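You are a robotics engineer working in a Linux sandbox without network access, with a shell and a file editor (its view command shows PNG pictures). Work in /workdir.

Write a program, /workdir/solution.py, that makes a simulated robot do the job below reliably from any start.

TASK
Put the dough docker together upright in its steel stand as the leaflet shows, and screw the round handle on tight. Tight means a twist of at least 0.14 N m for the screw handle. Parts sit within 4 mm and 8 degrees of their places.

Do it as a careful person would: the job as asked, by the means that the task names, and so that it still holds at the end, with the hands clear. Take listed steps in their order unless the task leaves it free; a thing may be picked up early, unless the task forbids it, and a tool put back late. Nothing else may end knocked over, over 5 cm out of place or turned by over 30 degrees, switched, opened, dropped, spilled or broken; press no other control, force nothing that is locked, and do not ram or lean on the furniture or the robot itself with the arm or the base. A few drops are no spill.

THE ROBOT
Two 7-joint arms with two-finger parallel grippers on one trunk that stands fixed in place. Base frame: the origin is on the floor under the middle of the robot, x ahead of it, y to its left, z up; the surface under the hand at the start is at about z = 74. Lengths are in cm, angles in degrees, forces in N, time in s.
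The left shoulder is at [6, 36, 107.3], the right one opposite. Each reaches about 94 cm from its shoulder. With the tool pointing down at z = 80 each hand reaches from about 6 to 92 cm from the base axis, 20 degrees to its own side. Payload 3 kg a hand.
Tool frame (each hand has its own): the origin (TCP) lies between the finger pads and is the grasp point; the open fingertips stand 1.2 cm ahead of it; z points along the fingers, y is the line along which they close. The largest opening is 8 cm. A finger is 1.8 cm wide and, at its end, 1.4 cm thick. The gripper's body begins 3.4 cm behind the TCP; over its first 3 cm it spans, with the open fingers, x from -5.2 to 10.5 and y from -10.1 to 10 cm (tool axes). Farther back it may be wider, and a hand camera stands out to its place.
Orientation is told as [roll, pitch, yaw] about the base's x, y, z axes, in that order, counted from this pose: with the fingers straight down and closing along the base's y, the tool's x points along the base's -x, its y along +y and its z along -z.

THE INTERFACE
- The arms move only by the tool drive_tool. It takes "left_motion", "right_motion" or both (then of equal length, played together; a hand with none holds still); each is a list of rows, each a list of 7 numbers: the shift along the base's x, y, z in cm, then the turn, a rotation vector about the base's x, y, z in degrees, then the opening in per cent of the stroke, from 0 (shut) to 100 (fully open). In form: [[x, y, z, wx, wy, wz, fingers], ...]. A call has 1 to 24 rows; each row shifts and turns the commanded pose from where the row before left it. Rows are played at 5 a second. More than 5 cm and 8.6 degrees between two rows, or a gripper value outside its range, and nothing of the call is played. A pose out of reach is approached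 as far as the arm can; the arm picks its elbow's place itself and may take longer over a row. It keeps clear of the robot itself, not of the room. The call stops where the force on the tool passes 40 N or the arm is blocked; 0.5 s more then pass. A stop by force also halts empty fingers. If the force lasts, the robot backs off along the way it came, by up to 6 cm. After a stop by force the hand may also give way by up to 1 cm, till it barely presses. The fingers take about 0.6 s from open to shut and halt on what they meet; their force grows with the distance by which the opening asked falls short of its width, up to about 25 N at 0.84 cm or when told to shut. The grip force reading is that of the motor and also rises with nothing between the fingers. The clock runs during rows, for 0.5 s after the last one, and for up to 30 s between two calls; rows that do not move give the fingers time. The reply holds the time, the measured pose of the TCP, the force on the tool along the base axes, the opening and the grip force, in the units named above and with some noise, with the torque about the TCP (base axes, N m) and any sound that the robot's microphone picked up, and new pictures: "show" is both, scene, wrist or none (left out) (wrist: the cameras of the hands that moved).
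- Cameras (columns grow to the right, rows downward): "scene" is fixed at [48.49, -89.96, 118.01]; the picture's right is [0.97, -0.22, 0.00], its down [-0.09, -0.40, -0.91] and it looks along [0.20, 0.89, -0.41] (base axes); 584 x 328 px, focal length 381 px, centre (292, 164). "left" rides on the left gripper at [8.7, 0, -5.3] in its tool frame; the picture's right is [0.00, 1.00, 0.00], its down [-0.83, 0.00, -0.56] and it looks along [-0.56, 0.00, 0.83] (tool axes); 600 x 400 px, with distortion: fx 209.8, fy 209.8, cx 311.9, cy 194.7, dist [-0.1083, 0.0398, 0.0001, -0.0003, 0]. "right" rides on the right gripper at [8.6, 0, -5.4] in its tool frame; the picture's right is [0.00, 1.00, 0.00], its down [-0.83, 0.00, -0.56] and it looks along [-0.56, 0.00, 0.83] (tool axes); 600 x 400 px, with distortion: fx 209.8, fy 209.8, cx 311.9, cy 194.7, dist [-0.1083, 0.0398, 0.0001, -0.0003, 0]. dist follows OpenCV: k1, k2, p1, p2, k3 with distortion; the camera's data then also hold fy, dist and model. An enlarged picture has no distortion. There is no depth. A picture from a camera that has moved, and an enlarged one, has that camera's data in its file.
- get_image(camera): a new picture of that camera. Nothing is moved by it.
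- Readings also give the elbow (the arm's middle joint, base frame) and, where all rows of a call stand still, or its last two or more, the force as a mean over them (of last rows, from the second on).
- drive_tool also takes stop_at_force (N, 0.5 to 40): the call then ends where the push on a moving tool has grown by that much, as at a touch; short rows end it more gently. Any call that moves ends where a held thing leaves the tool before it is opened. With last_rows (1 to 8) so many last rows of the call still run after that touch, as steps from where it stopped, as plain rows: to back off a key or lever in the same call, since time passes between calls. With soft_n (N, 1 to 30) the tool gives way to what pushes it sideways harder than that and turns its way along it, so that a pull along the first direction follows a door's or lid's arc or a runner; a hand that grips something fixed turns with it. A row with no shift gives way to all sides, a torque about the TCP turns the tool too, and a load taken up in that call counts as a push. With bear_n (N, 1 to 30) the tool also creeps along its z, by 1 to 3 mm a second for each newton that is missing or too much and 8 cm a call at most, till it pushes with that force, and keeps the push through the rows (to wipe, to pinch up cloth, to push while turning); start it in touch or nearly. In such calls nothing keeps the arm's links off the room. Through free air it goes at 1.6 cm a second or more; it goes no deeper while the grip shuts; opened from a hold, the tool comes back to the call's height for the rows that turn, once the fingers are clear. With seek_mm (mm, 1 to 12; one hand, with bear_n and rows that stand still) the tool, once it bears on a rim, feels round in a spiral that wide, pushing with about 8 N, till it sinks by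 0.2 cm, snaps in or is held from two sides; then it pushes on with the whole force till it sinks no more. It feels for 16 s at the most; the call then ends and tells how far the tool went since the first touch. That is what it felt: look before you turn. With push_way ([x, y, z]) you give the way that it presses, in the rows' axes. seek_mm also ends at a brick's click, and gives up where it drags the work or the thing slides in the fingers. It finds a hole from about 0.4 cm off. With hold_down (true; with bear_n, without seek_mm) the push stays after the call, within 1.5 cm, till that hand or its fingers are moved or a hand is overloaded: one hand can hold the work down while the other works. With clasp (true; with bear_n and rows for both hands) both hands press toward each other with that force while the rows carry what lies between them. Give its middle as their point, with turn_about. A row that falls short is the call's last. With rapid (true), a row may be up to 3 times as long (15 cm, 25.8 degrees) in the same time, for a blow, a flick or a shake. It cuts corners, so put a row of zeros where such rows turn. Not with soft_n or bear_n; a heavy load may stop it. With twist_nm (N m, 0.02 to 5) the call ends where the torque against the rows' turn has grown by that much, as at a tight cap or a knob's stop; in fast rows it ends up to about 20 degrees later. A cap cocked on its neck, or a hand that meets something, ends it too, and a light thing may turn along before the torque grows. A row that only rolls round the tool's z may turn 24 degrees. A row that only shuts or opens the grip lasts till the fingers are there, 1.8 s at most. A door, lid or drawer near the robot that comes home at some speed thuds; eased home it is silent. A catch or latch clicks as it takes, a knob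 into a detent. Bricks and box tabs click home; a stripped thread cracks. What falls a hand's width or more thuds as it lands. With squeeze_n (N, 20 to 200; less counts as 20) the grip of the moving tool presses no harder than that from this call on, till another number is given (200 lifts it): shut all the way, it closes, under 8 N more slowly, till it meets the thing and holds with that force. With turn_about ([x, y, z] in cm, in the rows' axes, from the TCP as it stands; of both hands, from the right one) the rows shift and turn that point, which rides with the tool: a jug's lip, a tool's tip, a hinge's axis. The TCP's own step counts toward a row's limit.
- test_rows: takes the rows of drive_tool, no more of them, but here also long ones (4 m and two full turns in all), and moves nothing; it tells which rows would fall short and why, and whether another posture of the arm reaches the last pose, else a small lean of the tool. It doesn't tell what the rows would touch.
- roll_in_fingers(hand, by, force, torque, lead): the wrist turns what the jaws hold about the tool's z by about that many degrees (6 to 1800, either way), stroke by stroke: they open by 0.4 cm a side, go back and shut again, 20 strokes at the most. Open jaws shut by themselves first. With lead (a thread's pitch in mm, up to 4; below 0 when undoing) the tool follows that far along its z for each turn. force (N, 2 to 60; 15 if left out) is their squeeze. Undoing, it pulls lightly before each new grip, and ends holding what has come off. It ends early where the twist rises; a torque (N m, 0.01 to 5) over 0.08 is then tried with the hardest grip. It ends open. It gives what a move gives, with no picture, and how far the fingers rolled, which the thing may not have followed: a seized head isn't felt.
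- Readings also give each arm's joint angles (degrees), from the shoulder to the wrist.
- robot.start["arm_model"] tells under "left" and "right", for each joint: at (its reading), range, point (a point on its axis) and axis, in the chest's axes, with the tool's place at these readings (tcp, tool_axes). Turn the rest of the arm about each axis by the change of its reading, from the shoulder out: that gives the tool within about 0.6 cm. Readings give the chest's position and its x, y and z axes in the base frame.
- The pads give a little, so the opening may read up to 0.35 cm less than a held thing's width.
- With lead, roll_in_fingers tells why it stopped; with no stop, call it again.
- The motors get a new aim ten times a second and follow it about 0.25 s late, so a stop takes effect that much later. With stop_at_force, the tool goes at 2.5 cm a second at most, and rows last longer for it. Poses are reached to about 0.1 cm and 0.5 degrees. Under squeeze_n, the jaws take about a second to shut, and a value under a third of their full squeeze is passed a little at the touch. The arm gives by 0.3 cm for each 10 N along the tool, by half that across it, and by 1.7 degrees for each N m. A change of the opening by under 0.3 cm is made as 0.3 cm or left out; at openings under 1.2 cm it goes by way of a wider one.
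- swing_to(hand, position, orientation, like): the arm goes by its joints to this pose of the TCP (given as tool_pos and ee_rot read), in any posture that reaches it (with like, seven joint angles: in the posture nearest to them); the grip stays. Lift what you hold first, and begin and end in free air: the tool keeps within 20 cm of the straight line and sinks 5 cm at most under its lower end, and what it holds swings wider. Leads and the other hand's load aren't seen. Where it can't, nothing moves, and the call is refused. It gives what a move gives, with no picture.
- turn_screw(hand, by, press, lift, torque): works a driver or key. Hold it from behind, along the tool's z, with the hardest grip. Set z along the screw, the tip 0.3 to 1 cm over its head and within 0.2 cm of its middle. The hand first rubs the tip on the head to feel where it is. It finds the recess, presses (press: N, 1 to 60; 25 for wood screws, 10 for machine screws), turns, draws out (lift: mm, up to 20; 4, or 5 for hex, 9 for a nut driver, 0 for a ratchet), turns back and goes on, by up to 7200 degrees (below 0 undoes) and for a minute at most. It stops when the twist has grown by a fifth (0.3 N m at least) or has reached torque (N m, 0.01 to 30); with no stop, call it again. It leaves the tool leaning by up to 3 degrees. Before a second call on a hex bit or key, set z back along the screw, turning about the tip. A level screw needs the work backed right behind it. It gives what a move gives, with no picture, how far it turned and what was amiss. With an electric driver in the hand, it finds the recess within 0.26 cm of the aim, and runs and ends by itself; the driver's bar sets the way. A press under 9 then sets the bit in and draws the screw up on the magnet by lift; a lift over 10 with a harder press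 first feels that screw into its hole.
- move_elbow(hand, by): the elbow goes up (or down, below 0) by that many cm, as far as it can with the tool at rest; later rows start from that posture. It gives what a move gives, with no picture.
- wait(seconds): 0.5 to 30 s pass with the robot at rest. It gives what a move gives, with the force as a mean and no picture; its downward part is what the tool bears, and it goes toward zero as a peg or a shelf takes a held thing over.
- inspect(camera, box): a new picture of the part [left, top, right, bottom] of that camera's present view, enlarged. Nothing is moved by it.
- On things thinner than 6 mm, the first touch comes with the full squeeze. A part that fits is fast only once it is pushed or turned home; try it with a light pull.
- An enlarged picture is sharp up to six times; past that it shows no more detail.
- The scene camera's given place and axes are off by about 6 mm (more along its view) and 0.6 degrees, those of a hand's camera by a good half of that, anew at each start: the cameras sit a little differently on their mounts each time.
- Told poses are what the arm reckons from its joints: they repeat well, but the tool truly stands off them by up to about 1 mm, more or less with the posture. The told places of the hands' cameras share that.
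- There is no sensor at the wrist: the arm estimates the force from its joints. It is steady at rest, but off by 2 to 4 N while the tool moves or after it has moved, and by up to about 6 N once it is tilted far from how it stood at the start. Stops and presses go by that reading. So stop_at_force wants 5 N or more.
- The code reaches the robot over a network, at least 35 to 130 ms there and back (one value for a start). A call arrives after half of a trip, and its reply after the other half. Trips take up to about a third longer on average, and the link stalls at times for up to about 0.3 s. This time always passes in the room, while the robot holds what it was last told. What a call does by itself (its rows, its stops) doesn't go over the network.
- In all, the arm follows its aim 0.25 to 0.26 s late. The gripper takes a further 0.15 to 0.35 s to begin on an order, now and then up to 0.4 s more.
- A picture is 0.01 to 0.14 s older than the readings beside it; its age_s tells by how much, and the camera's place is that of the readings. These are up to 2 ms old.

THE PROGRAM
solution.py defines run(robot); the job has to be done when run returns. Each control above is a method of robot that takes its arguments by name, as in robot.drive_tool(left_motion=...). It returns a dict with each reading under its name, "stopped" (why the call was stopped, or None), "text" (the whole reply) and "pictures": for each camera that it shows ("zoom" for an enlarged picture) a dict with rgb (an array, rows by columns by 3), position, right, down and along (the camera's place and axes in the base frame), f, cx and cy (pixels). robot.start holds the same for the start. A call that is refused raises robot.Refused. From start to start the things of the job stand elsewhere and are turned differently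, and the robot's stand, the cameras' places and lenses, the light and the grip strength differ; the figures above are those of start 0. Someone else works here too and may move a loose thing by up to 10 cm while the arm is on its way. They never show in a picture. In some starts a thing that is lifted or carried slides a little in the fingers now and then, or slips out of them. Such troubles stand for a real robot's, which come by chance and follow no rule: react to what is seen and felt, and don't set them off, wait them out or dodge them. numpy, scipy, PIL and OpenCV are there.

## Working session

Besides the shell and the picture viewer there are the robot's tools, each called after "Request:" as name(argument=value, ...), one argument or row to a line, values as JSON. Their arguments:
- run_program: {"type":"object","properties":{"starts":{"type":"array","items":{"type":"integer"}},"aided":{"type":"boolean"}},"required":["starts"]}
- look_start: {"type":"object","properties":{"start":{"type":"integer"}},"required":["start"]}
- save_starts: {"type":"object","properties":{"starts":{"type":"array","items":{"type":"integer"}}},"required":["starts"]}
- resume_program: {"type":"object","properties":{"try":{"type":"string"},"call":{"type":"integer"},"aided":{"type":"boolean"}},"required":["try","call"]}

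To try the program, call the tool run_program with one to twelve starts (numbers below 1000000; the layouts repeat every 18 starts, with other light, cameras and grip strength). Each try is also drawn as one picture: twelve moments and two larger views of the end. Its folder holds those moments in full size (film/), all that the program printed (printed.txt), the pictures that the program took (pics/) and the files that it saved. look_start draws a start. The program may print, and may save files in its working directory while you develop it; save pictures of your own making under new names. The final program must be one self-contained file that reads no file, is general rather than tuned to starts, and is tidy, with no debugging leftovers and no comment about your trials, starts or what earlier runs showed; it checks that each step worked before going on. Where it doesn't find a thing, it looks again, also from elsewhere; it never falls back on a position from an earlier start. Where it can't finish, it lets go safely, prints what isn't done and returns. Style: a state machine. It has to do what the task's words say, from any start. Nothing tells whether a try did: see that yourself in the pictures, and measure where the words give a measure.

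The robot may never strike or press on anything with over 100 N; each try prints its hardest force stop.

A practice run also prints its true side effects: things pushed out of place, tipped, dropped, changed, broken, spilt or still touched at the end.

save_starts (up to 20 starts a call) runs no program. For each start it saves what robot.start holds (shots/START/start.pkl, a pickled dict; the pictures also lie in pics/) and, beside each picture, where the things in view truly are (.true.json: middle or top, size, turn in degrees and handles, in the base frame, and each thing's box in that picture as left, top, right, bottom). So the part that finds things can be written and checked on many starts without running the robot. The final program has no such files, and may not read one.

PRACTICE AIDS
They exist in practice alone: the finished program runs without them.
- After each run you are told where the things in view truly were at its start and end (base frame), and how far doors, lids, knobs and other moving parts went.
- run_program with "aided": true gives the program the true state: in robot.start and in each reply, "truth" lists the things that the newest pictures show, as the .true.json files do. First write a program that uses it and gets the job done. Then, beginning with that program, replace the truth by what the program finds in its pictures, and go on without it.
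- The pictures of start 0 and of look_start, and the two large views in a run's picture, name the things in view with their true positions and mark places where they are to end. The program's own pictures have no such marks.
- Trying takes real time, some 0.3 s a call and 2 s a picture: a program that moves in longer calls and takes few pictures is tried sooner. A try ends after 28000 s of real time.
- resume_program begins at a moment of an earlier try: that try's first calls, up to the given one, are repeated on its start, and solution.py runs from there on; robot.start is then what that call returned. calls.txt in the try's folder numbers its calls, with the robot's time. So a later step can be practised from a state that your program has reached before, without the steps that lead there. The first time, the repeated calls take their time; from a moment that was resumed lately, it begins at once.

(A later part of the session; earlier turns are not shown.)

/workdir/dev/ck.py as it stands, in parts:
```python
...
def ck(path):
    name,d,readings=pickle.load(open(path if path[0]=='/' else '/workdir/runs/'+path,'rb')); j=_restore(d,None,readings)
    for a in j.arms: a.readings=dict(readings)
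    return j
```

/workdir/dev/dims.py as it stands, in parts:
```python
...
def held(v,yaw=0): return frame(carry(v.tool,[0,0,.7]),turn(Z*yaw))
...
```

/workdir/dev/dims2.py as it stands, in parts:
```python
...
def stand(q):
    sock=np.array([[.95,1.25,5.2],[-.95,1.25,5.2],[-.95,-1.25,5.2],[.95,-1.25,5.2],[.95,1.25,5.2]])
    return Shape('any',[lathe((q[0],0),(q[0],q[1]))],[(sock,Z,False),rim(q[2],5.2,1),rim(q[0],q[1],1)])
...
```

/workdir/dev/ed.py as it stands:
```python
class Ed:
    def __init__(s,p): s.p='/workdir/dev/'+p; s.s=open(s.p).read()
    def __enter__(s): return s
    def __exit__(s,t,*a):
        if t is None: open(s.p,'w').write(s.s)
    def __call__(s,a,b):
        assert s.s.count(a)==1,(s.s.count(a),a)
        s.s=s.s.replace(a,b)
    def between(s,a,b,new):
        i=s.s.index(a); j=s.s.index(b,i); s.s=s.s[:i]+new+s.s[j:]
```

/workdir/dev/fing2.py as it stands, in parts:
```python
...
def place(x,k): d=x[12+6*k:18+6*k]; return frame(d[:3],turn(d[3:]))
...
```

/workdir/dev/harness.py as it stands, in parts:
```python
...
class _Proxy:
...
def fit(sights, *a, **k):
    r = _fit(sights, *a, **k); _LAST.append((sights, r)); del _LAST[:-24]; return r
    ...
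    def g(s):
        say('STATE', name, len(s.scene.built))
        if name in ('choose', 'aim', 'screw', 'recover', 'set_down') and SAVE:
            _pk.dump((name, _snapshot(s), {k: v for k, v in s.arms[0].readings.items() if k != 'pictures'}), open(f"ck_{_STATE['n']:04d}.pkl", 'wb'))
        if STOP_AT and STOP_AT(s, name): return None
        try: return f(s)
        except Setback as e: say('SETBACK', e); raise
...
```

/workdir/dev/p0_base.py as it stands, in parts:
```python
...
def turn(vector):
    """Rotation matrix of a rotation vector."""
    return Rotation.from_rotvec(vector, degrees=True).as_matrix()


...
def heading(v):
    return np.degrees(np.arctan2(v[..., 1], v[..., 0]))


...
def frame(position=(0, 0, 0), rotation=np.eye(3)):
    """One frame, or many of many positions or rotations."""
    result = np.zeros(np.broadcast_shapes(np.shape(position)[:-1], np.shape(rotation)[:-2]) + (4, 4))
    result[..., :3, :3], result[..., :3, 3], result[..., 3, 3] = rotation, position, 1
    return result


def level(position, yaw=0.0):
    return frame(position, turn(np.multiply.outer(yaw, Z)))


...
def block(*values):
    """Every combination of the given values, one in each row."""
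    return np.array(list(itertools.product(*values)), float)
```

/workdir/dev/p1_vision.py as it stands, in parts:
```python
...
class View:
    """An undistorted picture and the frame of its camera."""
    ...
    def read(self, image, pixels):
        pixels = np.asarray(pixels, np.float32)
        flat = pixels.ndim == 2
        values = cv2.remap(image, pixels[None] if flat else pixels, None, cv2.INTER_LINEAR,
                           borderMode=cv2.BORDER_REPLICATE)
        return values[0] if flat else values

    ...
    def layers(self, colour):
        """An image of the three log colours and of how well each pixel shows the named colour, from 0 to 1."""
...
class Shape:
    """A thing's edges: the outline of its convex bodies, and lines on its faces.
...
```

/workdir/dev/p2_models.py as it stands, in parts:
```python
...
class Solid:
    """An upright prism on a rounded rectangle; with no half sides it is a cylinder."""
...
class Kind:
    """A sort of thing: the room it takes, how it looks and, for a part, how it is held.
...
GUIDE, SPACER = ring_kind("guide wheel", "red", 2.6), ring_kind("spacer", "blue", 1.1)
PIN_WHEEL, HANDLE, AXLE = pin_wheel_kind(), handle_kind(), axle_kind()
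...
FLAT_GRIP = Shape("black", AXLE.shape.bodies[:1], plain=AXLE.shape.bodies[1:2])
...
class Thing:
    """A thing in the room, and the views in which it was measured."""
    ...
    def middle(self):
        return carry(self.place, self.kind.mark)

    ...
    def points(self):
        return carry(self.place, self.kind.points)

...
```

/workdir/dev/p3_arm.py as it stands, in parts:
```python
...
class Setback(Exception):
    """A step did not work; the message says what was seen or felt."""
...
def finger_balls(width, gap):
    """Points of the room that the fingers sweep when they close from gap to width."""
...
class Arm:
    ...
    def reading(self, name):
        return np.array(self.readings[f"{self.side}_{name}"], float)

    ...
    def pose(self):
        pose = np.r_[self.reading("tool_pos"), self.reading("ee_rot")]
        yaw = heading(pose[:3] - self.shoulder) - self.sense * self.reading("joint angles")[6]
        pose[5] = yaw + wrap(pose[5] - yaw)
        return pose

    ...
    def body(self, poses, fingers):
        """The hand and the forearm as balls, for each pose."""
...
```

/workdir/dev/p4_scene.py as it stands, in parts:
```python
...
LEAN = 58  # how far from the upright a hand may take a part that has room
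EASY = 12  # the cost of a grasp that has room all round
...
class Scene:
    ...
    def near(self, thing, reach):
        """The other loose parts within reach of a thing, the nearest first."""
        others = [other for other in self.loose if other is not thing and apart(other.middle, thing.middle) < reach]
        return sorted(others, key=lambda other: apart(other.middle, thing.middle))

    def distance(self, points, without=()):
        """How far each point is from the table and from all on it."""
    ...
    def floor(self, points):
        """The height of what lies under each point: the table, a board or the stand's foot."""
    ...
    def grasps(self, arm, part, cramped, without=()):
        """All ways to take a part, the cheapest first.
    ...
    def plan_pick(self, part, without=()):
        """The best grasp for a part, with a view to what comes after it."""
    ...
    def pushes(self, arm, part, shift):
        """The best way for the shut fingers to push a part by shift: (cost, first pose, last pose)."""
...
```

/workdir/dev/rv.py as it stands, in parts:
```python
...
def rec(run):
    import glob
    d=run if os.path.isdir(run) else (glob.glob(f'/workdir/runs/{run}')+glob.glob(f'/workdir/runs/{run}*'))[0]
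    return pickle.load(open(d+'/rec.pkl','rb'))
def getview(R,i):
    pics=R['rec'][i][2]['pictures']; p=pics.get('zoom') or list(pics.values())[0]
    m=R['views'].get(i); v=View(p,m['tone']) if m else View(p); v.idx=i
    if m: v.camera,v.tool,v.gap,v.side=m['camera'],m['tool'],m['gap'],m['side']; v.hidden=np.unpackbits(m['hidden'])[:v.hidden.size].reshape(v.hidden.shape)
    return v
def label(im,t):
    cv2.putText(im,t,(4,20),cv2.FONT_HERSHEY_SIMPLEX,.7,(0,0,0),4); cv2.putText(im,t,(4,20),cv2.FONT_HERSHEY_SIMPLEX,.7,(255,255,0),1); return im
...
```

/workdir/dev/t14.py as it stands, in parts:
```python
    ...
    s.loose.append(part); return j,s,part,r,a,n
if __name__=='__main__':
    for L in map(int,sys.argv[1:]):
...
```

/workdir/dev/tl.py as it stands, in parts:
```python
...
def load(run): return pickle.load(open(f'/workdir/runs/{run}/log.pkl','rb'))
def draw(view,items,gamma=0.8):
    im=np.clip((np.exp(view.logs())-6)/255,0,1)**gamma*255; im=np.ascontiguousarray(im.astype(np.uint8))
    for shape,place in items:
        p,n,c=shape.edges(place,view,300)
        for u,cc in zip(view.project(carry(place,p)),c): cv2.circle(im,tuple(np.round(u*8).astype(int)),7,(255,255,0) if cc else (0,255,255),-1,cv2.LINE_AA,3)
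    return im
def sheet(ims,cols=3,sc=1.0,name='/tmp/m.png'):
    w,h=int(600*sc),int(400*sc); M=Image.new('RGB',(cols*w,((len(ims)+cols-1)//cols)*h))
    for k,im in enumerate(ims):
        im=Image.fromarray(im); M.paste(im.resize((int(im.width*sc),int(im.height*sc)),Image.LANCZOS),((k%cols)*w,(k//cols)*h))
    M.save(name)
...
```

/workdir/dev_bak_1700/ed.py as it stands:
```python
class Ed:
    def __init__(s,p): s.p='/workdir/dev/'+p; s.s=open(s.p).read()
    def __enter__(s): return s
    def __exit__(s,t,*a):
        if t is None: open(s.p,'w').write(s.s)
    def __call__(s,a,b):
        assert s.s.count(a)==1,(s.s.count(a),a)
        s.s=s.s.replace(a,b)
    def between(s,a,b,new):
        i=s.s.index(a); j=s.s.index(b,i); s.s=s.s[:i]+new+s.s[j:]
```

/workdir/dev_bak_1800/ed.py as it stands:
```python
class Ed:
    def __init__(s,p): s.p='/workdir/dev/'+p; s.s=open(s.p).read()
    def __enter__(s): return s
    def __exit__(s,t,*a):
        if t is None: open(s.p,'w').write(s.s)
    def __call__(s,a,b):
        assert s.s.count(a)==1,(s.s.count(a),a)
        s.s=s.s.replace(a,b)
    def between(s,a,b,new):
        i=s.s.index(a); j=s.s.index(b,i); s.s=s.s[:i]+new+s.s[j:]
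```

View /tmp/m.png

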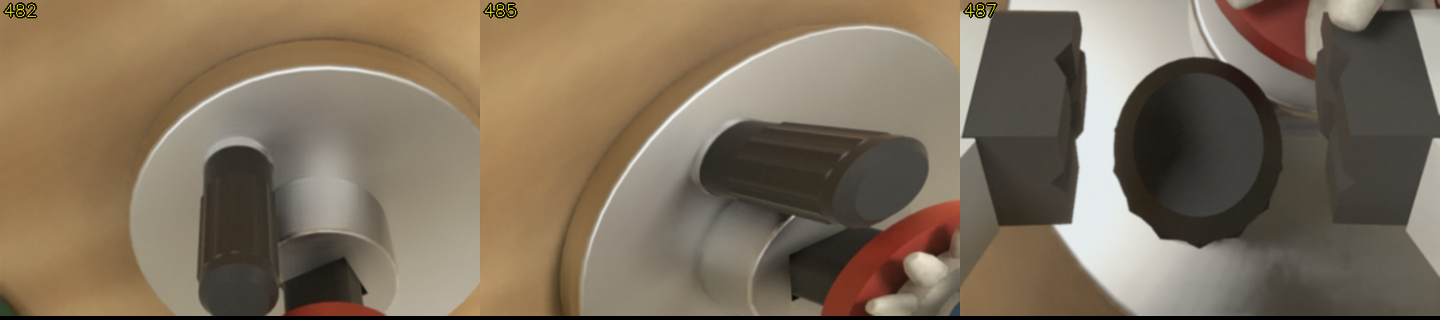

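```bash
cd /workdir; export OMP_NUM_THREADS=1; cat dev/ck.py; ls runs/030_start8[234]/ck_* | tr '\n' ' ' | sed 's/runs\/030_//g'; grep -h "plan spacer" runs/021_start65/log.txt | cut -c1-200; grep -h -m1 fixtures runs/021_start65/log.txt runs/030_start83/log.txt | cut -c1-200; grep fixtures runs/030_start83/log.txt | cut -c1-100 | sed -n 2,5p
python3 - <<'E'
import pickle,glob,numpy as np
F=[]
for d in glob.glob('/workdir/runs/028_start7[0-3]')+glob.glob('/workdir/runs/030_start8[2-6]'):
    R=pickle.load(open(d+'/rec.pkl','rb'))
    for i,(n,k,r) in enumerate(R['rec']):
        if n=='drive_tool' and isinstance(r,dict) and len(k)==1:
            h=list(k)[0].split('_')[0]; F.append((round(np.linalg.norm(r[h+'_force']),1),d[-2:],i,r[h+'_finger_gap']))
print(len(F),sorted(F)[-25:])
E
```

```text
exec(open('/workdir/dev/rv.py').read().split("if __name__")[0])
_KINDS=list(KINDS.values())
_h=open('/workdir/dev/harness.py').read()
exec(_h[_h.index('def _restore'):_h.index('def _wrap_state')].replace("j.retry = getattr(j, j.retry)","j.retry = None; j.scene.__dict__.setdefault('newest',None)"))
def ck(path):
    name,d,readings=pickle.load(open(path if path[0]=='/' else '/workdir/runs/'+path,'rb')); j=_restore(d,None,readings)
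    for a in j.arms: a.readings=dict(readings)
    return j
start82/ck_0087.pkl start82/ck_0095.pkl start82/ck_0117.pkl start82/ck_0124.pkl start82/ck_0138.pkl start82/ck_0146.pkl start82/ck_0158.pkl start82/ck_0167.pkl start82/ck_0178.pkl start82/ck_0188.pkl start82/ck_0192.pkl start82/ck_0218.pkl start82/ck_0225.pkl start82/ck_0240.pkl start82/ck_0249.pkl start82/ck_0263.pkl start82/ck_0271.pkl start82/ck_0275.pkl start82/ck_0303.pkl start82/ck_0309.pkl start82/ck_0323.pkl start82/ck_0331.pkl start82/ck_0335.pkl start82/ck_0363.pkl start82/ck_0391.pkl start82/ck_0425.pkl start82/ck_0449.pkl start82/ck_0480.pkl start82/ck_0507.pkl start82/ck_0538.pkl start82/ck_0562.pkl start82/ck_0598.pkl start82/ck_0599.pkl start83/ck_0081.pkl start83/ck_0090.pkl start83/ck_0098.pkl start83/ck_0105.pkl start83/ck_0111.pkl start83/ck_0121.pkl start83/ck_0124.pkl start83/ck_0131.pkl start83/ck_0143.pkl start83/ck_0151.pkl start83/ck_0155.pkl start83/ck_0183.pkl start83/ck_0192.pkl start83/ck_0206.pkl start83/ck_0215.pkl start83/ck_0219.pkl start83/ck_0253.pkl start83/ck_0262.pkl start83/ck_0276.pkl start83/ck_0283.pkl start83/ck_0294.pkl start83/ck_0301.pkl start83/ck_0315.pkl start83/ck_0341.pkl start83/ck_0365.pkl start83/ck_0397.pkl start83/ck_0421.pkl start83/ck_0456.pkl start83/ck_0484.pkl start83/ck_0517.pkl start83/ck_0541.pkl start83/ck_0573.pkl start83/ck_0574.pkl start84/ck_0085.pkl start84/ck_0091.pkl start84/ck_0108.pkl start84/ck_0117.pkl start84/ck_0130.pkl start84/ck_0131.pkl start84/ck_0145.pkl start84/ck_0154.pkl start84/ck_0180.pkl start84/ck_0186.pkl start84/ck_0200.pkl start84/ck_0207.pkl start84/ck_0219.pkl start84/ck_0229.pkl start84/ck_0244.pkl start84/ck_0251.pkl start84/ck_0265.pkl start84/ck_0273.pkl start84/ck_0286.pkl start84/ck_0295.pkl start84/ck_0309.pkl start84/ck_0316.pkl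 start84/ck_0320.pkl start84/ck_0347.pkl start84/ck_0354.pkl start84/ck_0355.pkl start84/ck_0399.pkl start84/ck_0406.pkl start84/ck_0418.pkl start84/ck_0426.pkl start84/ck_0441.pkl start84/ck_0468.pkl start84/ck_0499.pkl start84/ck_0527.pkl start84/ck_0563.pkl start84/ck_0587.pkl start84/ck_0620.pkl start84/ck_0645.pkl start84/ck_0677.pkl start84/ck_0703.pkl start84/ck_0704.pkl [151 t178]   plan spacer right [ 70.67 -18.1   76.71  -0.66  -0.46  10.17] held [ 0.01 -0.    1.  ] tau 0 gap 4.0 cost 3.5 without [] (0.7s)
[194 t230]   plan spacer right [ 82.95 -20.72  75.54   0.54 -10.81 -17.15] held [-0.29  0.    1.1 ] tau 10 gap 2.7 cost 19.8 without [] (2.3s)
[194 t230]   plan spacer right [ 82.95 -20.72  75.54   0.54 -10.81 -17.15] held [-0.29  0.    1.1 ] tau 10 gap 2.7 cost 19.8 without ['spacer'] (2.4s)
[233 t282]   plan spacer right [ 75.24 -27.07  76.72  -0.87  -0.26  63.38] held [0. 0. 1.] tau 0 gap 4.0 cost 4.2 without [] (0.5s)
[31 t27]   fixtures stand [69.61 -3.55] 0.7 0.74; leaflet [85.05 -0.69] -2.3 0.93; axle board [ 68.65 -27.57] -0.2 0.70; pin wheel board [69.66 20.75] 4.6 0.78
[31 t30]   fixtures stand [69.54 -3.53] 0.3 0.67; leaflet [84.95 -0.74] -2.4 0.91; axle board [ 68.62 -27.58] -0.2 0.66; pin wheel board [69.71 20.74] 4.3 0.73
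[176 t221]   fixtures stand [69.63 -3.4 ] -0.1 0.67; leaflet [84.97 -0.72] -2.4 0.89; axle board [ 6
[242 t313]   fixtures stand [69.63 -3.4 ] -0.1 0.67; leaflet [84.96 -0.71] -2.5 0.89; axle board [ 6
[337 t445]   fixtures stand [69.63 -3.4 ] -0.1 0.67; leaflet [84.96 -0.73] -2.4 0.90; axle board [ 6
[361 t478]   fixtures stand [69.63 -3.4 ] -0.1 0.67; leaflet [84.96 -0.71] -2.4 0.90; axle board [ 6
2920 [(np.float64(4.5), '86', 1086, 2.3), (np.float64(4.5), '86', 1100, 2.3), (np.float64(4.6), '86', 240, 2.81), (np.float64(4.6), '86', 300, 0.97), (np.float64(4.6), '86', 1091, 2.3), (np.float64(4.7), '86', 868, 5.9), (np.float64(4.7), '86', 1090, 2.3), (np.float64(4.8), '73', 333, 2.28), (np.float64(4.8), '86', 662, 0.97), (np.float64(4.8), '86', 1077, 2.3), (np.float64(4.8), '86', 1088, 2.3), (np.float64(4.9), '73', 352, 8.0), (np.float64(4.9), '86', 1072, 2.3), (np.float64(4.9), '86', 1102, 7.99), (np.float64(5.0), '82', 94, 0.97), (np.float64(5.0), '82', 156, 8.0), (np.float64(5.1), '86', 1067, 2.92), (np.float64(5.2), '86', 191, 2.74), (np.float64(5.2), '86', 194, 3.74), (np.float64(5.2), '86', 1069, 2.92), (np.float64(5.3), '86', 562, 7.96), (np.float64(5.7), '86', 1070, 2.92), (np.float64(6.0), '86', 1093, 2.3), (np.float64(6.0), '86', 1103, 7.99), (np.float64(6.5), '86', 1092, 2.3)]
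```

```bash
cd /workdir; export OMP_NUM_THREADS=1; cat > dev/t21.py <<'E'
exec(open('/workdir/dev/ck.py').read())
def dbg(path,kind):
    j=ck(path); s=j.scene; p=[p for p in s.near(s.stand,999) if p.kind is kind][0]
    print(path,p.middle,p.place[:3,2],'clear',s.distance(p.points+.2*Z,[p]).min(), 'leaflet',s.leaflet.distance(p.points).min())
    t=time.time(); g=s.plan_pick(p); print(' pick',g.arm and (g.arm.side,g.pose,g.cost),time.time()-t)
    for bearing,length in block(range(0,360,20),(4.5,9)):
        shift=length*turn(Z*bearing)[:,0]
        d=s.distance(p.points+0.2*Z+np.linspace(0.1,1,12)[:,None,None]*shift,[p]).min()
        if d<0: continue
        moved=Thing(p.kind,frame(shift)@p.place); moved.place[2,3]+=(s.floor(moved.points)-moved.points[:,2]).max()
        after=min((g.cost for a in s.arms for g in s.grasps(a,moved,False,[p])[:1]),default=np.inf)
        print('  ',bearing,length,f'{d:.2f} after {after:.1f}',[round(float(s.pushes(a,p,shift)[0]),1) for a in s.arms])
    return j,s,p
if __name__=='__main__':
    dbg('030_start83/ck_0341.pkl',SPACER); dbg('030_start82/ck_0363.pkl',SPACER); dbg('030_start84/ck_0468.pkl',PIN_WHEEL)
E
sed -i "s/if __name__=='__main__':/if sys.argv[0].endswith('t21.py'):/" dev/t21.py; python3 dev/t21.py
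```

```text
030_start83/ck_0341.pkl [ 83.416 -20.798  74.522] [-0.021 -0.009  1.   ] clear 0.011624335418900955 leaflet -0.08501260267460253
 pick None 2.0684635639190674
   100.0 4.5 0.10 after 6.1 [inf, inf]
   100.0 9.0 0.18 after inf [inf, inf]
   120.0 4.5 0.20 after 5.7 [inf, inf]
   120.0 9.0 0.20 after 6.1 [inf, inf]
   260.0 4.5 0.06 after 4.8 [inf, inf]
   260.0 9.0 0.12 after 4.8 [inf, inf]
030_start82/ck_0363.pkl [67.72  -6.111 76.494] [-0.001  0.004  1.   ] clear 0.023045135688772866 leaflet 11.76361996382881
 pick None 7.312289237976074
   0.0 4.5 0.19 after inf [inf, inf]
   0.0 9.0 0.19 after inf [inf, inf]
   20.0 4.5 0.19 after inf [inf, inf]
   20.0 9.0 0.19 after inf [inf, inf]
   40.0 4.5 0.19 after inf [inf, inf]
   40.0 9.0 0.19 after 5.2 [inf, inf]
   60.0 4.5 0.19 after inf [inf, inf]
   60.0 9.0 0.19 after 4.1 [inf, inf]
   80.0 4.5 0.19 after 4.7 [inf, inf]
   80.0 9.0 0.19 after 3.5 [inf, inf]
   100.0 4.5 0.19 after 7.2 [inf, inf]
   100.0 9.0 0.19 after 3.7 [inf, inf]
   120.0 4.5 0.10 after inf [inf, inf]
   120.0 9.0 0.19 after 3.8 [inf, inf]
   300.0 9.0 0.02 after inf [inf, inf]
   320.0 4.5 0.15 after inf [inf, inf]
   320.0 9.0 0.19 after inf [inf, inf]
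   340.0 4.5 0.19 after 7.9 [inf, inf]
   340.0 9.0 0.19 after inf [inf, inf]
030_start84/ck_0468.pkl [83.953 16.836 74.719] [-0.014  0.005  1.   ] clear 0.2027517594029291 leaflet 4.28404832888745
 pick None 0.5899496078491211
   0.0 4.5 0.20 after inf [inf, inf]
   20.0 4.5 0.20 after inf [inf, inf]
   40.0 4.5 0.20 after inf [inf, inf]
   60.0 4.5 0.20 after inf [inf, inf]
   60.0 9.0 0.20 after inf [inf, inf]
   80.0 4.5 0.20 after inf [inf, inf]
   100.0 4.5 0.20 after 8.7 [inf, inf]
   120.0 4.5 0.20 after 8.0 [inf, inf]
   140.0 4.5 0.20 after 9.8 [inf, inf]
   280.0 4.5 0.20 after inf [4.0, inf]
   280.0 9.0 0.20 after inf [inf, inf]
   300.0 4.5 0.20 after inf [4.4, inf]
   300.0 9.0 0.14 after inf [inf, inf]
   320.0 4.5 0.20 after inf [inf, inf]
   340.0 4.5 0.20 after inf [inf, inf]
```

```bash
cd /workdir; export OMP_NUM_THREADS=1; cd dev; python3 - <<'E'
exec(open('/workdir/dev/ed.py').read())
with Ed('p2_models.py') as e:
    e('HOLDER = Solid','NECK = Kind("neck", [Solid(2.75, 5.2, 8.6)], None)  # under the wheels, where a finger would catch\nHOLDER = Solid')
with Ed('p3_arm.py') as e:
    e('''            self.aim, route = goal - miss, [goal]
''','''            if np.linalg.norm(self.reading("force")) > 11:
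                self.aim = self.pose
                raise Setback(f"the {self.side} hand met something")
            self.aim, route = goal - miss, [goal]
''')
with Ed('p4_scene.py') as e:
    e('''        return [thing for thing in (self.stand, self.leaflet, *self.boards, *self.built, self.newest) if thing]
''','''        neck = self.built[1:] and Thing(NECK, self.stand.place)
        return [thing for thing in (self.stand, self.leaflet, *self.boards, *self.built, neck, self.newest) if thing]
''')
    e('''        For a cramped part the search is finer, the jaws open less and it may lie off the pads' middle.
''','''        For a cramped part (1, or 2 as a last resort) the search is finer, the jaws open less, the part may
        lie off the pads' middle and the hand may come nearer to other things.
''')
    e('''        azimuth, tilt = block(azimuths''','''        if cramped == 2 and kind is PIN_WHEEL:
            azimuths = np.add.outer(azimuths, (-9, 0, 9)).ravel()  # the closing jaws turn it the rest of the way
        azimuth, tilt = block(azimuths''')
    e('(lean < LEAN + 9 * cramped)','(lean < LEAN + 9 * bool(cramped))')
    e('''        for cramped, arm in itertools.product((False, True), self.arms):
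            onward = {}
            for grasp in [] if cramped and best.cost < EASY else self.grasps(arm, part, cramped, without):
''','''        for (cramped, enough), arm in itertools.product(enumerate((0, EASY, np.inf)), self.arms):
            onward = {}
            for grasp in [] if best.cost < enough else self.grasps(arm, part, cramped, without):
''')
    e('self.grasps(arm, moved, False, [part])','self.grasps(arm, moved, 0, [part])')
E
cd ..; cat > dev/t22.py <<'E'
exec(open('/workdir/dev/ck.py').read())
for path,kind in (('030_start83/ck_0341.pkl',SPACER),('030_start83/ck_0397.pkl',SPACER),('030_start82/ck_0363.pkl',SPACER),('030_start84/ck_0468.pkl',PIN_WHEEL),('030_start89/ck_0486.pkl',HANDLE)):
    j=ck(path); s=j.scene; p=[p for p in s.near(s.stand,999) if p.kind is kind][0]
    t=time.time(); g=s.plan_pick(p); print(path,' pick',g.arm and (g.arm.side,g.pose,g.cost,g.held[:3,3]),time.time()-t)
    if g.arm:
        fb=finger_balls(kind.width,g.gap); b=g.arm.body(g.pose[None],fb)[0]; r=s.distance(b[:,:3],[p])-b[:,3]
        print('   fingers',r[:len(fb)].min(),'body',r[len(fb):].min(), np.argsort(r[len(fb):])[:4],np.sort(r[len(fb):])[:4])
E
python3 dev/t22.py
```

```text
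030_start83/ck_0341.pkl  pick ('right', array([ 82.92 , -20.766,  75.588,   0.653,  -6.148,  -5.172]), np.float64(15.083001950572354), array([-0.38 ,  0.   ,  1.114])) 3.4428791999816895
   fingers 0.26780180867609715 body -0.4136233588747573 [39 37 41 40] [-0.414 -0.328 -0.063  0.793]
030_start83/ck_0397.pkl  pick ('right', array([ 82.945, -20.779,  75.59 ,   0.689,  -6.383,  -4.951]), np.float64(16.186874742578453), array([-0.375,  0.   ,  1.113])) 3.855024576187134
   fingers 0.2647054078412481 body -0.4658149235687916 [39 37 41 40] [-0.466 -0.394 -0.082  0.748]
030_start82/ck_0363.pkl  pick None 13.49965500831604
030_start84/ck_0468.pkl  pick None 1.9637069702148438
030_start89/ck_0486.pkl  pick ('left', array([ 60.077,   5.226,  81.473,  -0.239, -30.275,  21.474]), np.float64(23.843220750695878), array([0.601, 0.   , 1.905])) 53.41031002998352
   fingers 0.7121296590762993 body -0.7593462852897956 [37 39 38 40] [-0.759 -0.601 -0.015  0.166]
```

```bash
cd /workdir; export OMP_NUM_THREADS=1; cd dev; python3 - <<'E'
exec(open('/workdir/dev/ed.py').read())
with Ed('p4_scene.py') as e:
    e('without=(), shave=0.0):','without=(), cramped=0):')
    e('''        shave is how much of the margin round the hand and the arm may be given up.
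''','''        In a cramped place (1, or 2 as a last resort) the margins round the hand and the arm are cut.
''')
    e('body[:, len(fingers):, 3] -= shave','body[:, len(fingers):, 3] -= 0.35 * bool(cramped)')
    e('clear = room > 0.14 - 0.3 * shave','clear = room > (0.14, 0.035, -0.12)[cramped]')
    e('[part, *without], 0.35 * cramped)','[part, *without], cramped)')
    e('fingers, shave=0.3)','fingers, cramped=1)')
    e('''        For a cramped part (1, or 2 as a last resort) the search is finer, the jaws open less, the part may
        lie off the pads' middle and the hand may come nearer to other things.
''','''        For a cramped part the search is finer, the jaws open less and it may lie off the pads' middle.
''')
E
cd ..; python3 dev/t22.py
```

```text
030_start83/ck_0341.pkl  pick ('right', array([ 82.934, -20.705,  75.546,   0.808, -11.053, -12.756]), np.float64(21.392292219522606), array([-0.285,  0.   ,  1.099])) 4.100594520568848
   fingers 0.15777302605438592 body -0.4082679011467234 [41 39 37 35] [-0.408  0.029  0.381  1.233]
030_start83/ck_0397.pkl  pick ('right', array([ 82.959, -20.718,  75.548,   0.876, -11.281, -12.545]), np.float64(21.92184634430849), array([-0.281,  0.   ,  1.098])) 4.008316993713379
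   fingers 0.11948772530618612 body -0.4254591455882166 [41 39 37 35] [-0.425 -0.026  0.317  1.176]
030_start82/ck_0363.pkl  pick None 13.695537805557251
030_start84/ck_0468.pkl  pick None 1.9563441276550293
030_start89/ck_0486.pkl  pick ('left', array([ 60.076,   5.227,  81.873,  -0.239, -30.275,  21.474]), np.float64(34.70751710068495), array([0.803, 0.   , 2.25 ])) 47.15398597717285
   fingers 0.7117733887621296 body -0.4292313650014221 [37 39 38 40] [-0.429 -0.313  0.045  0.22 ]
```

```bash
cd /workdir; export OMP_NUM_THREADS=1; awk '/STATE choose 1 /{exit} 1' runs/030_start86/log.txt | grep -v "^\[[0-9]* t[0-9]*\]     \|fixtures\|views\|loose\|STATE\|probe axle ([-0]\.\|probe axle (-" | sed -n '/DROPPED/,$p' | cut -c1-175; cat dev/tr.py | head -20
```

```text
[94 t105] DROPPED axle ('rows', np.int64(15)) [69.87 -3.5  98.43  0.1   0.7  12.8 ]
[95 t106] SETBACK the axle slipped out of the fingers
[101 t112]   fit#16 axle [98, 100] [69.9  -3.54 94.26] axis [ 0.02 -0.    1.  ] tilt 1.0 yaw -0.2 score 0.14 (0.0s)
[105 t115]   fit#17 axle [102, 104] [69.6  -3.4  94.56] axis [0. 0. 1.] tilt 0.3 yaw -0.2 score 0.20 (0.0s)
[105 t115] SETBACK the axle is not in its place
[138 t153]   fit#18 axle [135, 137] [ 73.32 -22.66  95.08] axis [ 0.04 -0.01  1.  ] tilt 2.6 yaw 5.1 score 0.11 (0.0s)
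[142 t156]   fit#19 axle [139, 141] [ 73.94 -21.23  94.3 ] axis [ 0.03 -0.03  1.  ] tilt 2.5 yaw 5.1 score 0.12 (0.0s)
[148 t165]   fit#20 axle [144, 147] [86.13  0.03 77.82] axis [ 1.   -0.05  0.03] tilt 88.3 yaw 86.6 score 0.60 (0.5s)
[148 t165]   fit#21 axle [144, 147] [85.03  0.06 77.87] axis [ 1.   -0.05  0.02] tilt 89.0 yaw 86.2 score 0.67 (0.5s)
[158 t175]   fit#22 axle [150, 152, 154, 157] [85.04  0.18 78.34] axis [ 1.   -0.05  0.06] tilt 86.3 yaw 86.4 score 0.60 (0.2s)
[158 t175]   fit#23 axle [150, 152, 154, 157] [85.05  0.17 78.52] axis [ 1.   -0.05  0.07] tilt 86.1 yaw 86.4 score 0.58 (0.0s)
[158 t175]   plan axle right [ 76.08   0.61  78.22  -6.41  13.8  175.85] held [8.79 0.   1.85] tau 100 gap 2.8 cost 4.9 without [] (10.1s)
[162 t195]   fit#24 axle [150, 152, 154, 157, 161] [85.14  0.13 78.54] axis [ 1.   -0.05  0.07] tilt 86.0 yaw 86.3 score 0.57 (0.0s)
[170 t207]   inhand#25 axle [169] [ 8.67 -0.01  1.7 ] moved [-0.12 -0.   -0.07] [-0.06  0.14  0.42] scores [0.53 0.53 0.2  0.3  0.61 0.17] gap 0.94
[181 t221]   fit#26 axle [177, 180] [45.38 -4.34 76.14] axis [-0.7  -0.71  0.05] tilt 87.2 yaw -50.8 score 0.67 (0.5s)
[191 t231]   fit#27 axle [183, 185, 187, 190] [45.11 -4.64 76.05] axis [-0.7  -0.71  0.05] tilt 86.9 yaw -45.1 score 0.58 (0.3s)
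[191 t231]   fit#28 axle [183, 185, 187, 190] [45.15 -4.5  76.3 ] axis [-0.71 -0.7   0.08] tilt 85.3 yaw -46.2 score 0.49 (0.0s)
[191 t231]   plan axle left [  47.26   -2.38   76.35    8.14   44.99 -129.21] held [-2.14  0.   -2.09] tau 40 gap 2.8 cost 3.8 without [] (1.7s)
[194 t238]   fit#29 axle [183, 185, 187, 190, 193] [45.37 -4.26 76.87] axis [-0.72 -0.69  0.11] tilt 84.0 yaw -47.0 score 0.27 (0.0s)
[194 t238] SETBACK the axle is not where it was
[220 t268]   fit#30 axle [217, 219] [ 73.33 -22.7   95.08] axis [-0.01 -0.01  1.  ] tilt 0.6 yaw 4.8 score 0.11 (0.0s)
[224 t271]   fit#31 axle [221, 223] [ 73.9  -21.24  94.4 ] axis [ 0.03 -0.05  1.  ] tilt 3.2 yaw 4.8 score 0.10 (0.0s)
[230 t280]   fit#32 axle [226, 229] [45.32 -4.39 76.14] axis [-0.7  -0.72  0.04] tilt 87.7 yaw -44.0 score 0.67 (0.5s)
[230 t280]   fit#33 axle [226, 229] [45.26 -4.77 75.75] axis [-0.7  -0.71  0.05] tilt 87.2 yaw -44.3 score 0.71 (0.6s)
[230 t280]   fit#34 axle [226, 229] [45.65 -4.2  75.96] axis [-0.7  -0.71  0.06] tilt 86.4 yaw -44.7 score 0.68 (0.1s)
[240 t291]   fit#35 axle [232, 234, 236, 239] [45.16 -4.59 76.01] axis [-0.7  -0.71  0.06] tilt 86.6 yaw -45.3 score 0.54 (0.3s)
[240 t291]   fit#36 axle [232, 234, 236, 239] [45.2  -4.38 76.41] axis [-0.71 -0.69  0.1 ] tilt 84.4 yaw -46.8 score 0.32 (0.0s)
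[240 t291]   plan axle left [  47.33   -2.28   76.41    6.6    44.2  -130.68] held [-2.14  0.   -2.08] tau 40 gap 2.8 cost 3.7 without [] (1.2s)
[243 t297]   fit#37 axle [232, 234, 236, 239, 242] [45.22 -4.41 76.38] axis [-0.71 -0.69  0.1 ] tilt 84.3 yaw -46.9 score 0.28 (0.0s)
[243 t297] SETBACK the axle is not where it was
[275 t336]   fit#38 axle [272, 274] [ 73.16 -22.68  95.11] axis [-0.02 -0.01  1.  ] tilt 1.0 yaw 5.2 score 0.13 (0.0s)
[279 t338]   fit#39 axle [276, 278] [ 74.12 -21.01  93.95] axis [ 0.04 -0.05  1.  ] tilt 3.8 yaw 5.3 score 0.10 (0.0s)
[285 t346]   fit#40 axle [281, 284] [45.72 -4.89 74.92] axis [-0.68 -0.73  0.01] tilt 89.6 yaw -43.1 score 0.68 (0.5s)
[295 t356]   fit#41 axle [287, 289, 291, 294] [45.96 -4.43 75.33] axis [-0.68 -0.73 -0.  ] tilt 90.1 yaw -43.2 score 0.38 (0.2s)
[295 t356]   fit#42 axle [281, 284] [45.92 -4.42 75.39] axis [-0.69 -0.73  0.02] tilt 88.7 yaw -43.4 score 0.53 (0.0s)
[295 t356]   plan axle left [  47.97   -2.24   76.02    0.61   48.66 -132.91] held [-2.45 -0.   -1.84] tau 40 gap 2.8 cost 5.3 without [] (4.0s)
[298 t365]   fit#43 axle [281, 284, 297] [45.89 -4.55 75.65] axis [-0.69 -0.73  0.03] tilt 88.1 yaw -43.4 score 0.48 (0.0s)
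[310 t378]   inhand#44 axle [309] [-2.73 -0.14 -2.52] moved [-0.27 -0.12 -0.63] [-12.28   0.45 -14.13] scores [0.27 0.54 0.18 0.17 0.45 0.33 0.61 0.61 0.24 0.22 0.5  0.63] gap
[310 t378]   mouth#45 [304, 307] [69.42 -3.5  73.93] axis [-0. -0.  1.] tilt 0.0 yaw -0.0 score 0.57
[317 t386]   probe axle (0, 0) sunk 0.15 of 4.70
[351 t416] SETBACK the axle does not find its way in
[381 t452]   inhand#46 axle [380] [-2.74 -0.18 -2.49] moved [-0.   -0.04  0.03] [-1.3   0.1  -1.19] scores [0.68 0.69 0.29 0.31 0.69 0.58] gap 0.97
[381 t452]   mouth#47 [377, 379] [69.36 -3.57 73.86] axis [-0. -0.  1.] tilt 0.0 yaw -0.1 score 0.54
[385 t456]   probe axle (0, 0) sunk 0.11 of 4.68
[422 t489] SETBACK the axle does not find its way in
[425 t493]   inhand#48 axle [424] [-2.55 -0.18 -2.37] moved [0.19 0.01 0.12] [-0.46 -1.42 -0.96] scores [0.7  0.7  0.3  0.28 0.67 0.52] gap 0.97
[433 t502]   fit#49 axle [430, 432] [51.93  2.23 93.59] axis [-0.  0.  1.] tilt 0.3 yaw 5.2 score 0.76 (0.0s)
[441 t509]   fit#50 axle [434, 436, 438, 440] [52.22  2.73 93.54] axis [0.02 0.04 1.  ] tilt 2.7 yaw -6.5 score 0.42 (0.2s)
[441 t509]   fit#51 axle [430, 432] [51.93  2.25 93.63] axis [-0.    0.01  1.  ] tilt 0.4 yaw -6.6 score 0.68 (0.0s)
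[441 t509]   plan axle right [51.93  2.23 90.93 -0.33  0.23 38.45] held [-0.   0.  -2.7] tau 0 gap 2.8 cost 1.0 without [] (2.7s)
[446 t520]   fit#52 axle [430, 432, 445] [51.96  2.18 93.58] axis [-0.  0.  1.] tilt 0.0 yaw -6.6 score 0.70 (0.0s)
[457 t531]   inhand#53 axle [456] [ 0.26 -0.14 -2.53] moved [ 0.24 -0.15  0.12] [-0.49 -1.15  2.24] scores [0.69 0.68 0.04 0.14 0.7  0.63] gap 0.97
[457 t531]   mouth#54 [452, 455] [69.72 -3.47 73.9 ] axis [0. 0. 1.] tilt 0.0 yaw -0.1 score 0.69
[461 t536]   probe axle (0, 0) sunk 0.41 of 4.72
[496 t569] SETBACK the axle does not find its way in
[505 t577]   inhand#55 axle [504] [ 0.25 -0.08 -2.56] moved [-0.01  0.06 -0.03] [ 0.22  1.33 -1.12] scores [0.71 0.7  0.   0.17 0.5  0.51] gap 0.97
[505 t577]   mouth#56 [500, 503] [69.71 -3.49 73.89] axis [0. 0. 1.] tilt 0.0 yaw -0.2 score 0.66
[511 t584]   probe axle (0, 0) sunk 0.38 of 4.71
[548 t618] SETBACK the axle does not find its way in
[581 t654]   inhand#57 axle [580] [ 0.19 -0.11 -2.53] moved [-0.07 -0.02  0.03] [ 0.05  1.89 -0.88] scores [0.71 0.67 0.13 0.17 0.55 0.48] gap 0.97
[581 t654]   mouth#58 [576, 579] [69.72 -3.49 73.89] axis [0. 0. 1.] tilt 0.0 yaw -0.2 score 0.65
[588 t662]   probe axle (0, 0) sunk 0.45 of 4.68
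[627 t697] SETBACK the axle does not find its way in
[631 t701]   inhand#59 axle [630] [ 0.14 -0.1  -2.53] moved [-0.05  0.01 -0.  ] [-0.21  1.63  1.52] scores [0.61 0.64 0.04 0.13 0.68 0.47] gap 0.97
[642 t714]   fit#60 axle [638, 641] [51.69  1.87 93.62] axis [-0.  0.  1.] tilt 0.2 yaw -0.2 score 0.71 (0.0s)
[654 t725]   fit#61 axle [644, 647, 650, 653] [51.72  1.73 93.45] axis [-0.   -0.01  1.  ] tilt 0.4 yaw 58.0 score 0.43 (0.2s)
[654 t725]   fit#62 axle [638, 641] [51.69  1.87 93.61] axis [-0.  0.  1.] tilt 0.2 yaw 57.8 score 0.73 (0.0s)
[654 t725]   plan axle right [51.7   1.86 90.91 -0.13  0.15 72.8 ] held [-0.   0.  -2.7] tau 0 gap 2.8 cost 1.3 without [] (2.8s)
[658 t734]   fit#63 axle [638, 641, 657] [51.77  1.87 93.57] axis [0. 0. 1.] tilt 0.1 yaw 57.5 score 0.70 (0.0s)
[667 t744]   inhand#64 axle [666] [ 0.28  0.06 -2.57] moved [0.21 0.06 0.16] [ 0.55 -1.13 -9.56] scores [0.7  0.75 0.09 0.13 0.75 0.38] gap 0.97
[667 t744]   mouth#65 [663, 665] [69.72 -3.48 73.87] axis [0. 0. 1.] tilt 0.0 yaw -0.1 score 0.70
[672 t750]   probe axle (0, 0) sunk 0.67 of 4.67
[685 t772]   fit#66 axle [682, 684] [69.58 -3.56 94.6 ] axis [-0. -0.  1.] tilt 0.1 yaw -0.1 score 0.66 (0.0s)
# tr.py run from to names...  calls with truth
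import pickle,numpy as np,sys
R=pickle.load(open(f'/workdir/runs/{sys.argv[1]}/rec.pkl','rb')); names=sys.argv[4:] or ['axle','handle']
off=0
for i,(n,k,r) in enumerate(R['rec']):
    if not(int(sys.argv[2])<=i+1<=int(sys.argv[3])) or not isinstance(r,dict) or 'time' not in r: continue
    h=k.get('hand') or ('left' if 'left_motion' in k else 'right'); mot=k.get(h+'_motion')
    T=[f"{t['name'].split()[-1 if 'docker' in t['name'] or 'screw' in t['name'] else 0]} {t['centre']} t{t['tilt']} y{t['yaw']:.0f}" for t in r.get('truth',[]) if any(m in t['name'] and 'board' not in t['name'] for m in names)]
    print(i+1,n[:5],h[0],r['time'],r[h+'_tool_pos'],r[h+'_ee_rot'],'gap',r[h+'_finger_gap'],'F',r[h+'_force'],'' if mot is None else (len(mot),np.round(np.sum(mot,0)[:6],1).tolist(),round(mot[-1][6])),(r['stopped'] or '')[:60],r.get('fingers rolled',''),'|',' ; '.join(T), *[l for l in r['text'].split('\n') if 'heard' in l])
```

```bash
cd /workdir; export OMP_NUM_THREADS=1; cat > dev/t20.py <<'E'
exec(open('/workdir/dev/rv.py').read().split("if __name__")[0])
import glob
ims=[]
for run in sorted(sum((glob.glob(f'/workdir/runs/{a}*') for a in sys.argv[1:]),[])):
    R=rec(run); seen=set()
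    for n,f in enumerate(R['fits']):
        if len(f)==5 or f[0]!='axle' or len(f[1])!=4 or tuple(f[1]) in seen or f[3]<.3: continue
        name,idx,place,score=f; T=[t for t in R['rec'][idx[0]][2].get('truth',[]) if t['name']=='docker axle']
        if not T or place[2,2]<.9: continue
        seen.add(tuple(idx))
        V=[getview(R,i) for i in idx]; c=T[0]['centre']
        true=level((c[0],c[1],93.6),T[0]['yaw']-90)
        print(run[-11:],n,idx,T[0],heading(place[:,0]),[round(heading(v.camera[:3,3]-place[:3,3])) for v in V])
        ims+=[label(draw(v,[(FLAT_GRIP,true)]),run[-7:]+f' {v.idx}') for v in V]
sheet(ims[:12],4,.7)
E
python3 dev/t20.py 030
```

```text
030_start86 50 [434, 436, 438, 440] {'name': 'docker axle', 'centre': [51.9, 2.2, 83.8], 'size': [2.6, 2.6, 19.6], 'yaw': 159.0, 'tilt': 0, 'foot_top_z': [74.0, 93.6]} -6.504292198568018 [-154, 105, 63, 166]
030_start86 61 [644, 647, 650, 653] {'name': 'docker axle', 'centre': [51.7, 1.8, 83.8], 'size': [2.6, 2.6, 19.6], 'yaw': 164.0, 'tilt': 0, 'foot_top_z': [74.0, 93.6]} 57.97378398409623 [-136, 123, 164, 63]
```

View /tmp/m.png

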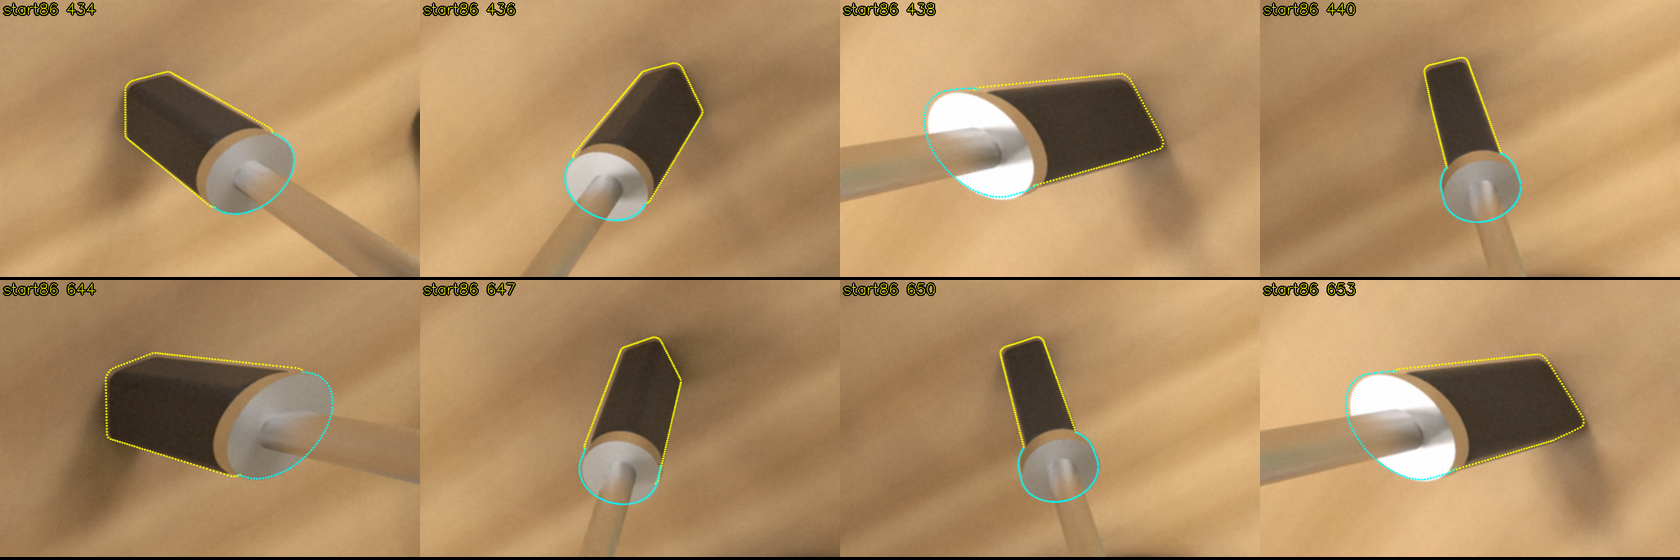

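```bash
cd /workdir; export OMP_NUM_THREADS=1; cat > dev/t23.py <<'E'
exec(open('/workdir/dev/rv.py').read().split("if __name__")[0])
import glob
from scipy.optimize import minimize
S=[]
for run in sorted(sum((glob.glob(f'/workdir/runs/{a}*') for a in ('026_start2[12]','026_start31','027_start31','030_start86')),[])):
    R=rec(run); seen=set()
    for n,f in enumerate(R['fits']):
        if len(f)==5 or f[0]!='axle' or len(f[1])!=4 or tuple(f[1]) in seen or f[3]<.3: continue
        name,idx,place,score=f; T=[t for t in R['rec'][idx[0]][2].get('truth',[]) if t['name']=='docker axle']
        if not T or place[2,2]<.9: continue
        seen.add(tuple(idx)); c=T[0]['centre']
        S.append(([getview(R,i) for i in (idx if '030' in run else idx[2:])],level((c[0],c[1],93.6),T[0]['yaw']-90)))
pickle.dump(S,open('/tmp/t23.pkl','wb'))
def shape(a,b,r,ch,cr=1.3):
    grip=np.vstack([Solid(rad,z,-12.6,half=(a-r,b-r)).points for rad,z in ((r,-19.6+ch),(r-ch,-19.6))])
    return Shape('black',[grip],plain=[Solid(cr,-12.6,-12).points])
def score(p):
    sh=shape(*p); return np.mean([fit([(v,sh) for v in V],T,[.1,.1,.05,.1,.1,1],reaches=(8,5,3,3),search=.2)[1] for V,T in S])
View.layers=functools.lru_cache(40)(View.layers.__wrapped__)
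print(score((.9,1.2,.3,.15)))
for a in (.75,.8,.85,.9): print(a,[f'{score((a,b,.3,.15)):.2f}' for b in (1.05,1.1,1.15,1.2)])
r=minimize(lambda p:-score(p),(.8,1.1,.25,.15,1.3),method='Nelder-Mead',options=dict(maxfev=150,initial_simplex=np.array((.8,1.1,.25,.15,1.3))+np.vstack([np.zeros(5),np.eye(5)*.05]))); print(r.x,r.fun)
E
python3 dev/t23.py
```

```text
0.4288202520711219
0.75 ['0.51', '0.53', '0.59', '0.60']
0.8 ['0.56', '0.60', '0.66', '0.60']
0.85 ['0.59', '0.66', '0.67', '0.52']
0.9 ['0.57', '0.60', '0.57', '0.43']
[0.829 1.095 0.206 0.269 1.3  ] -0.7077096988496034
```

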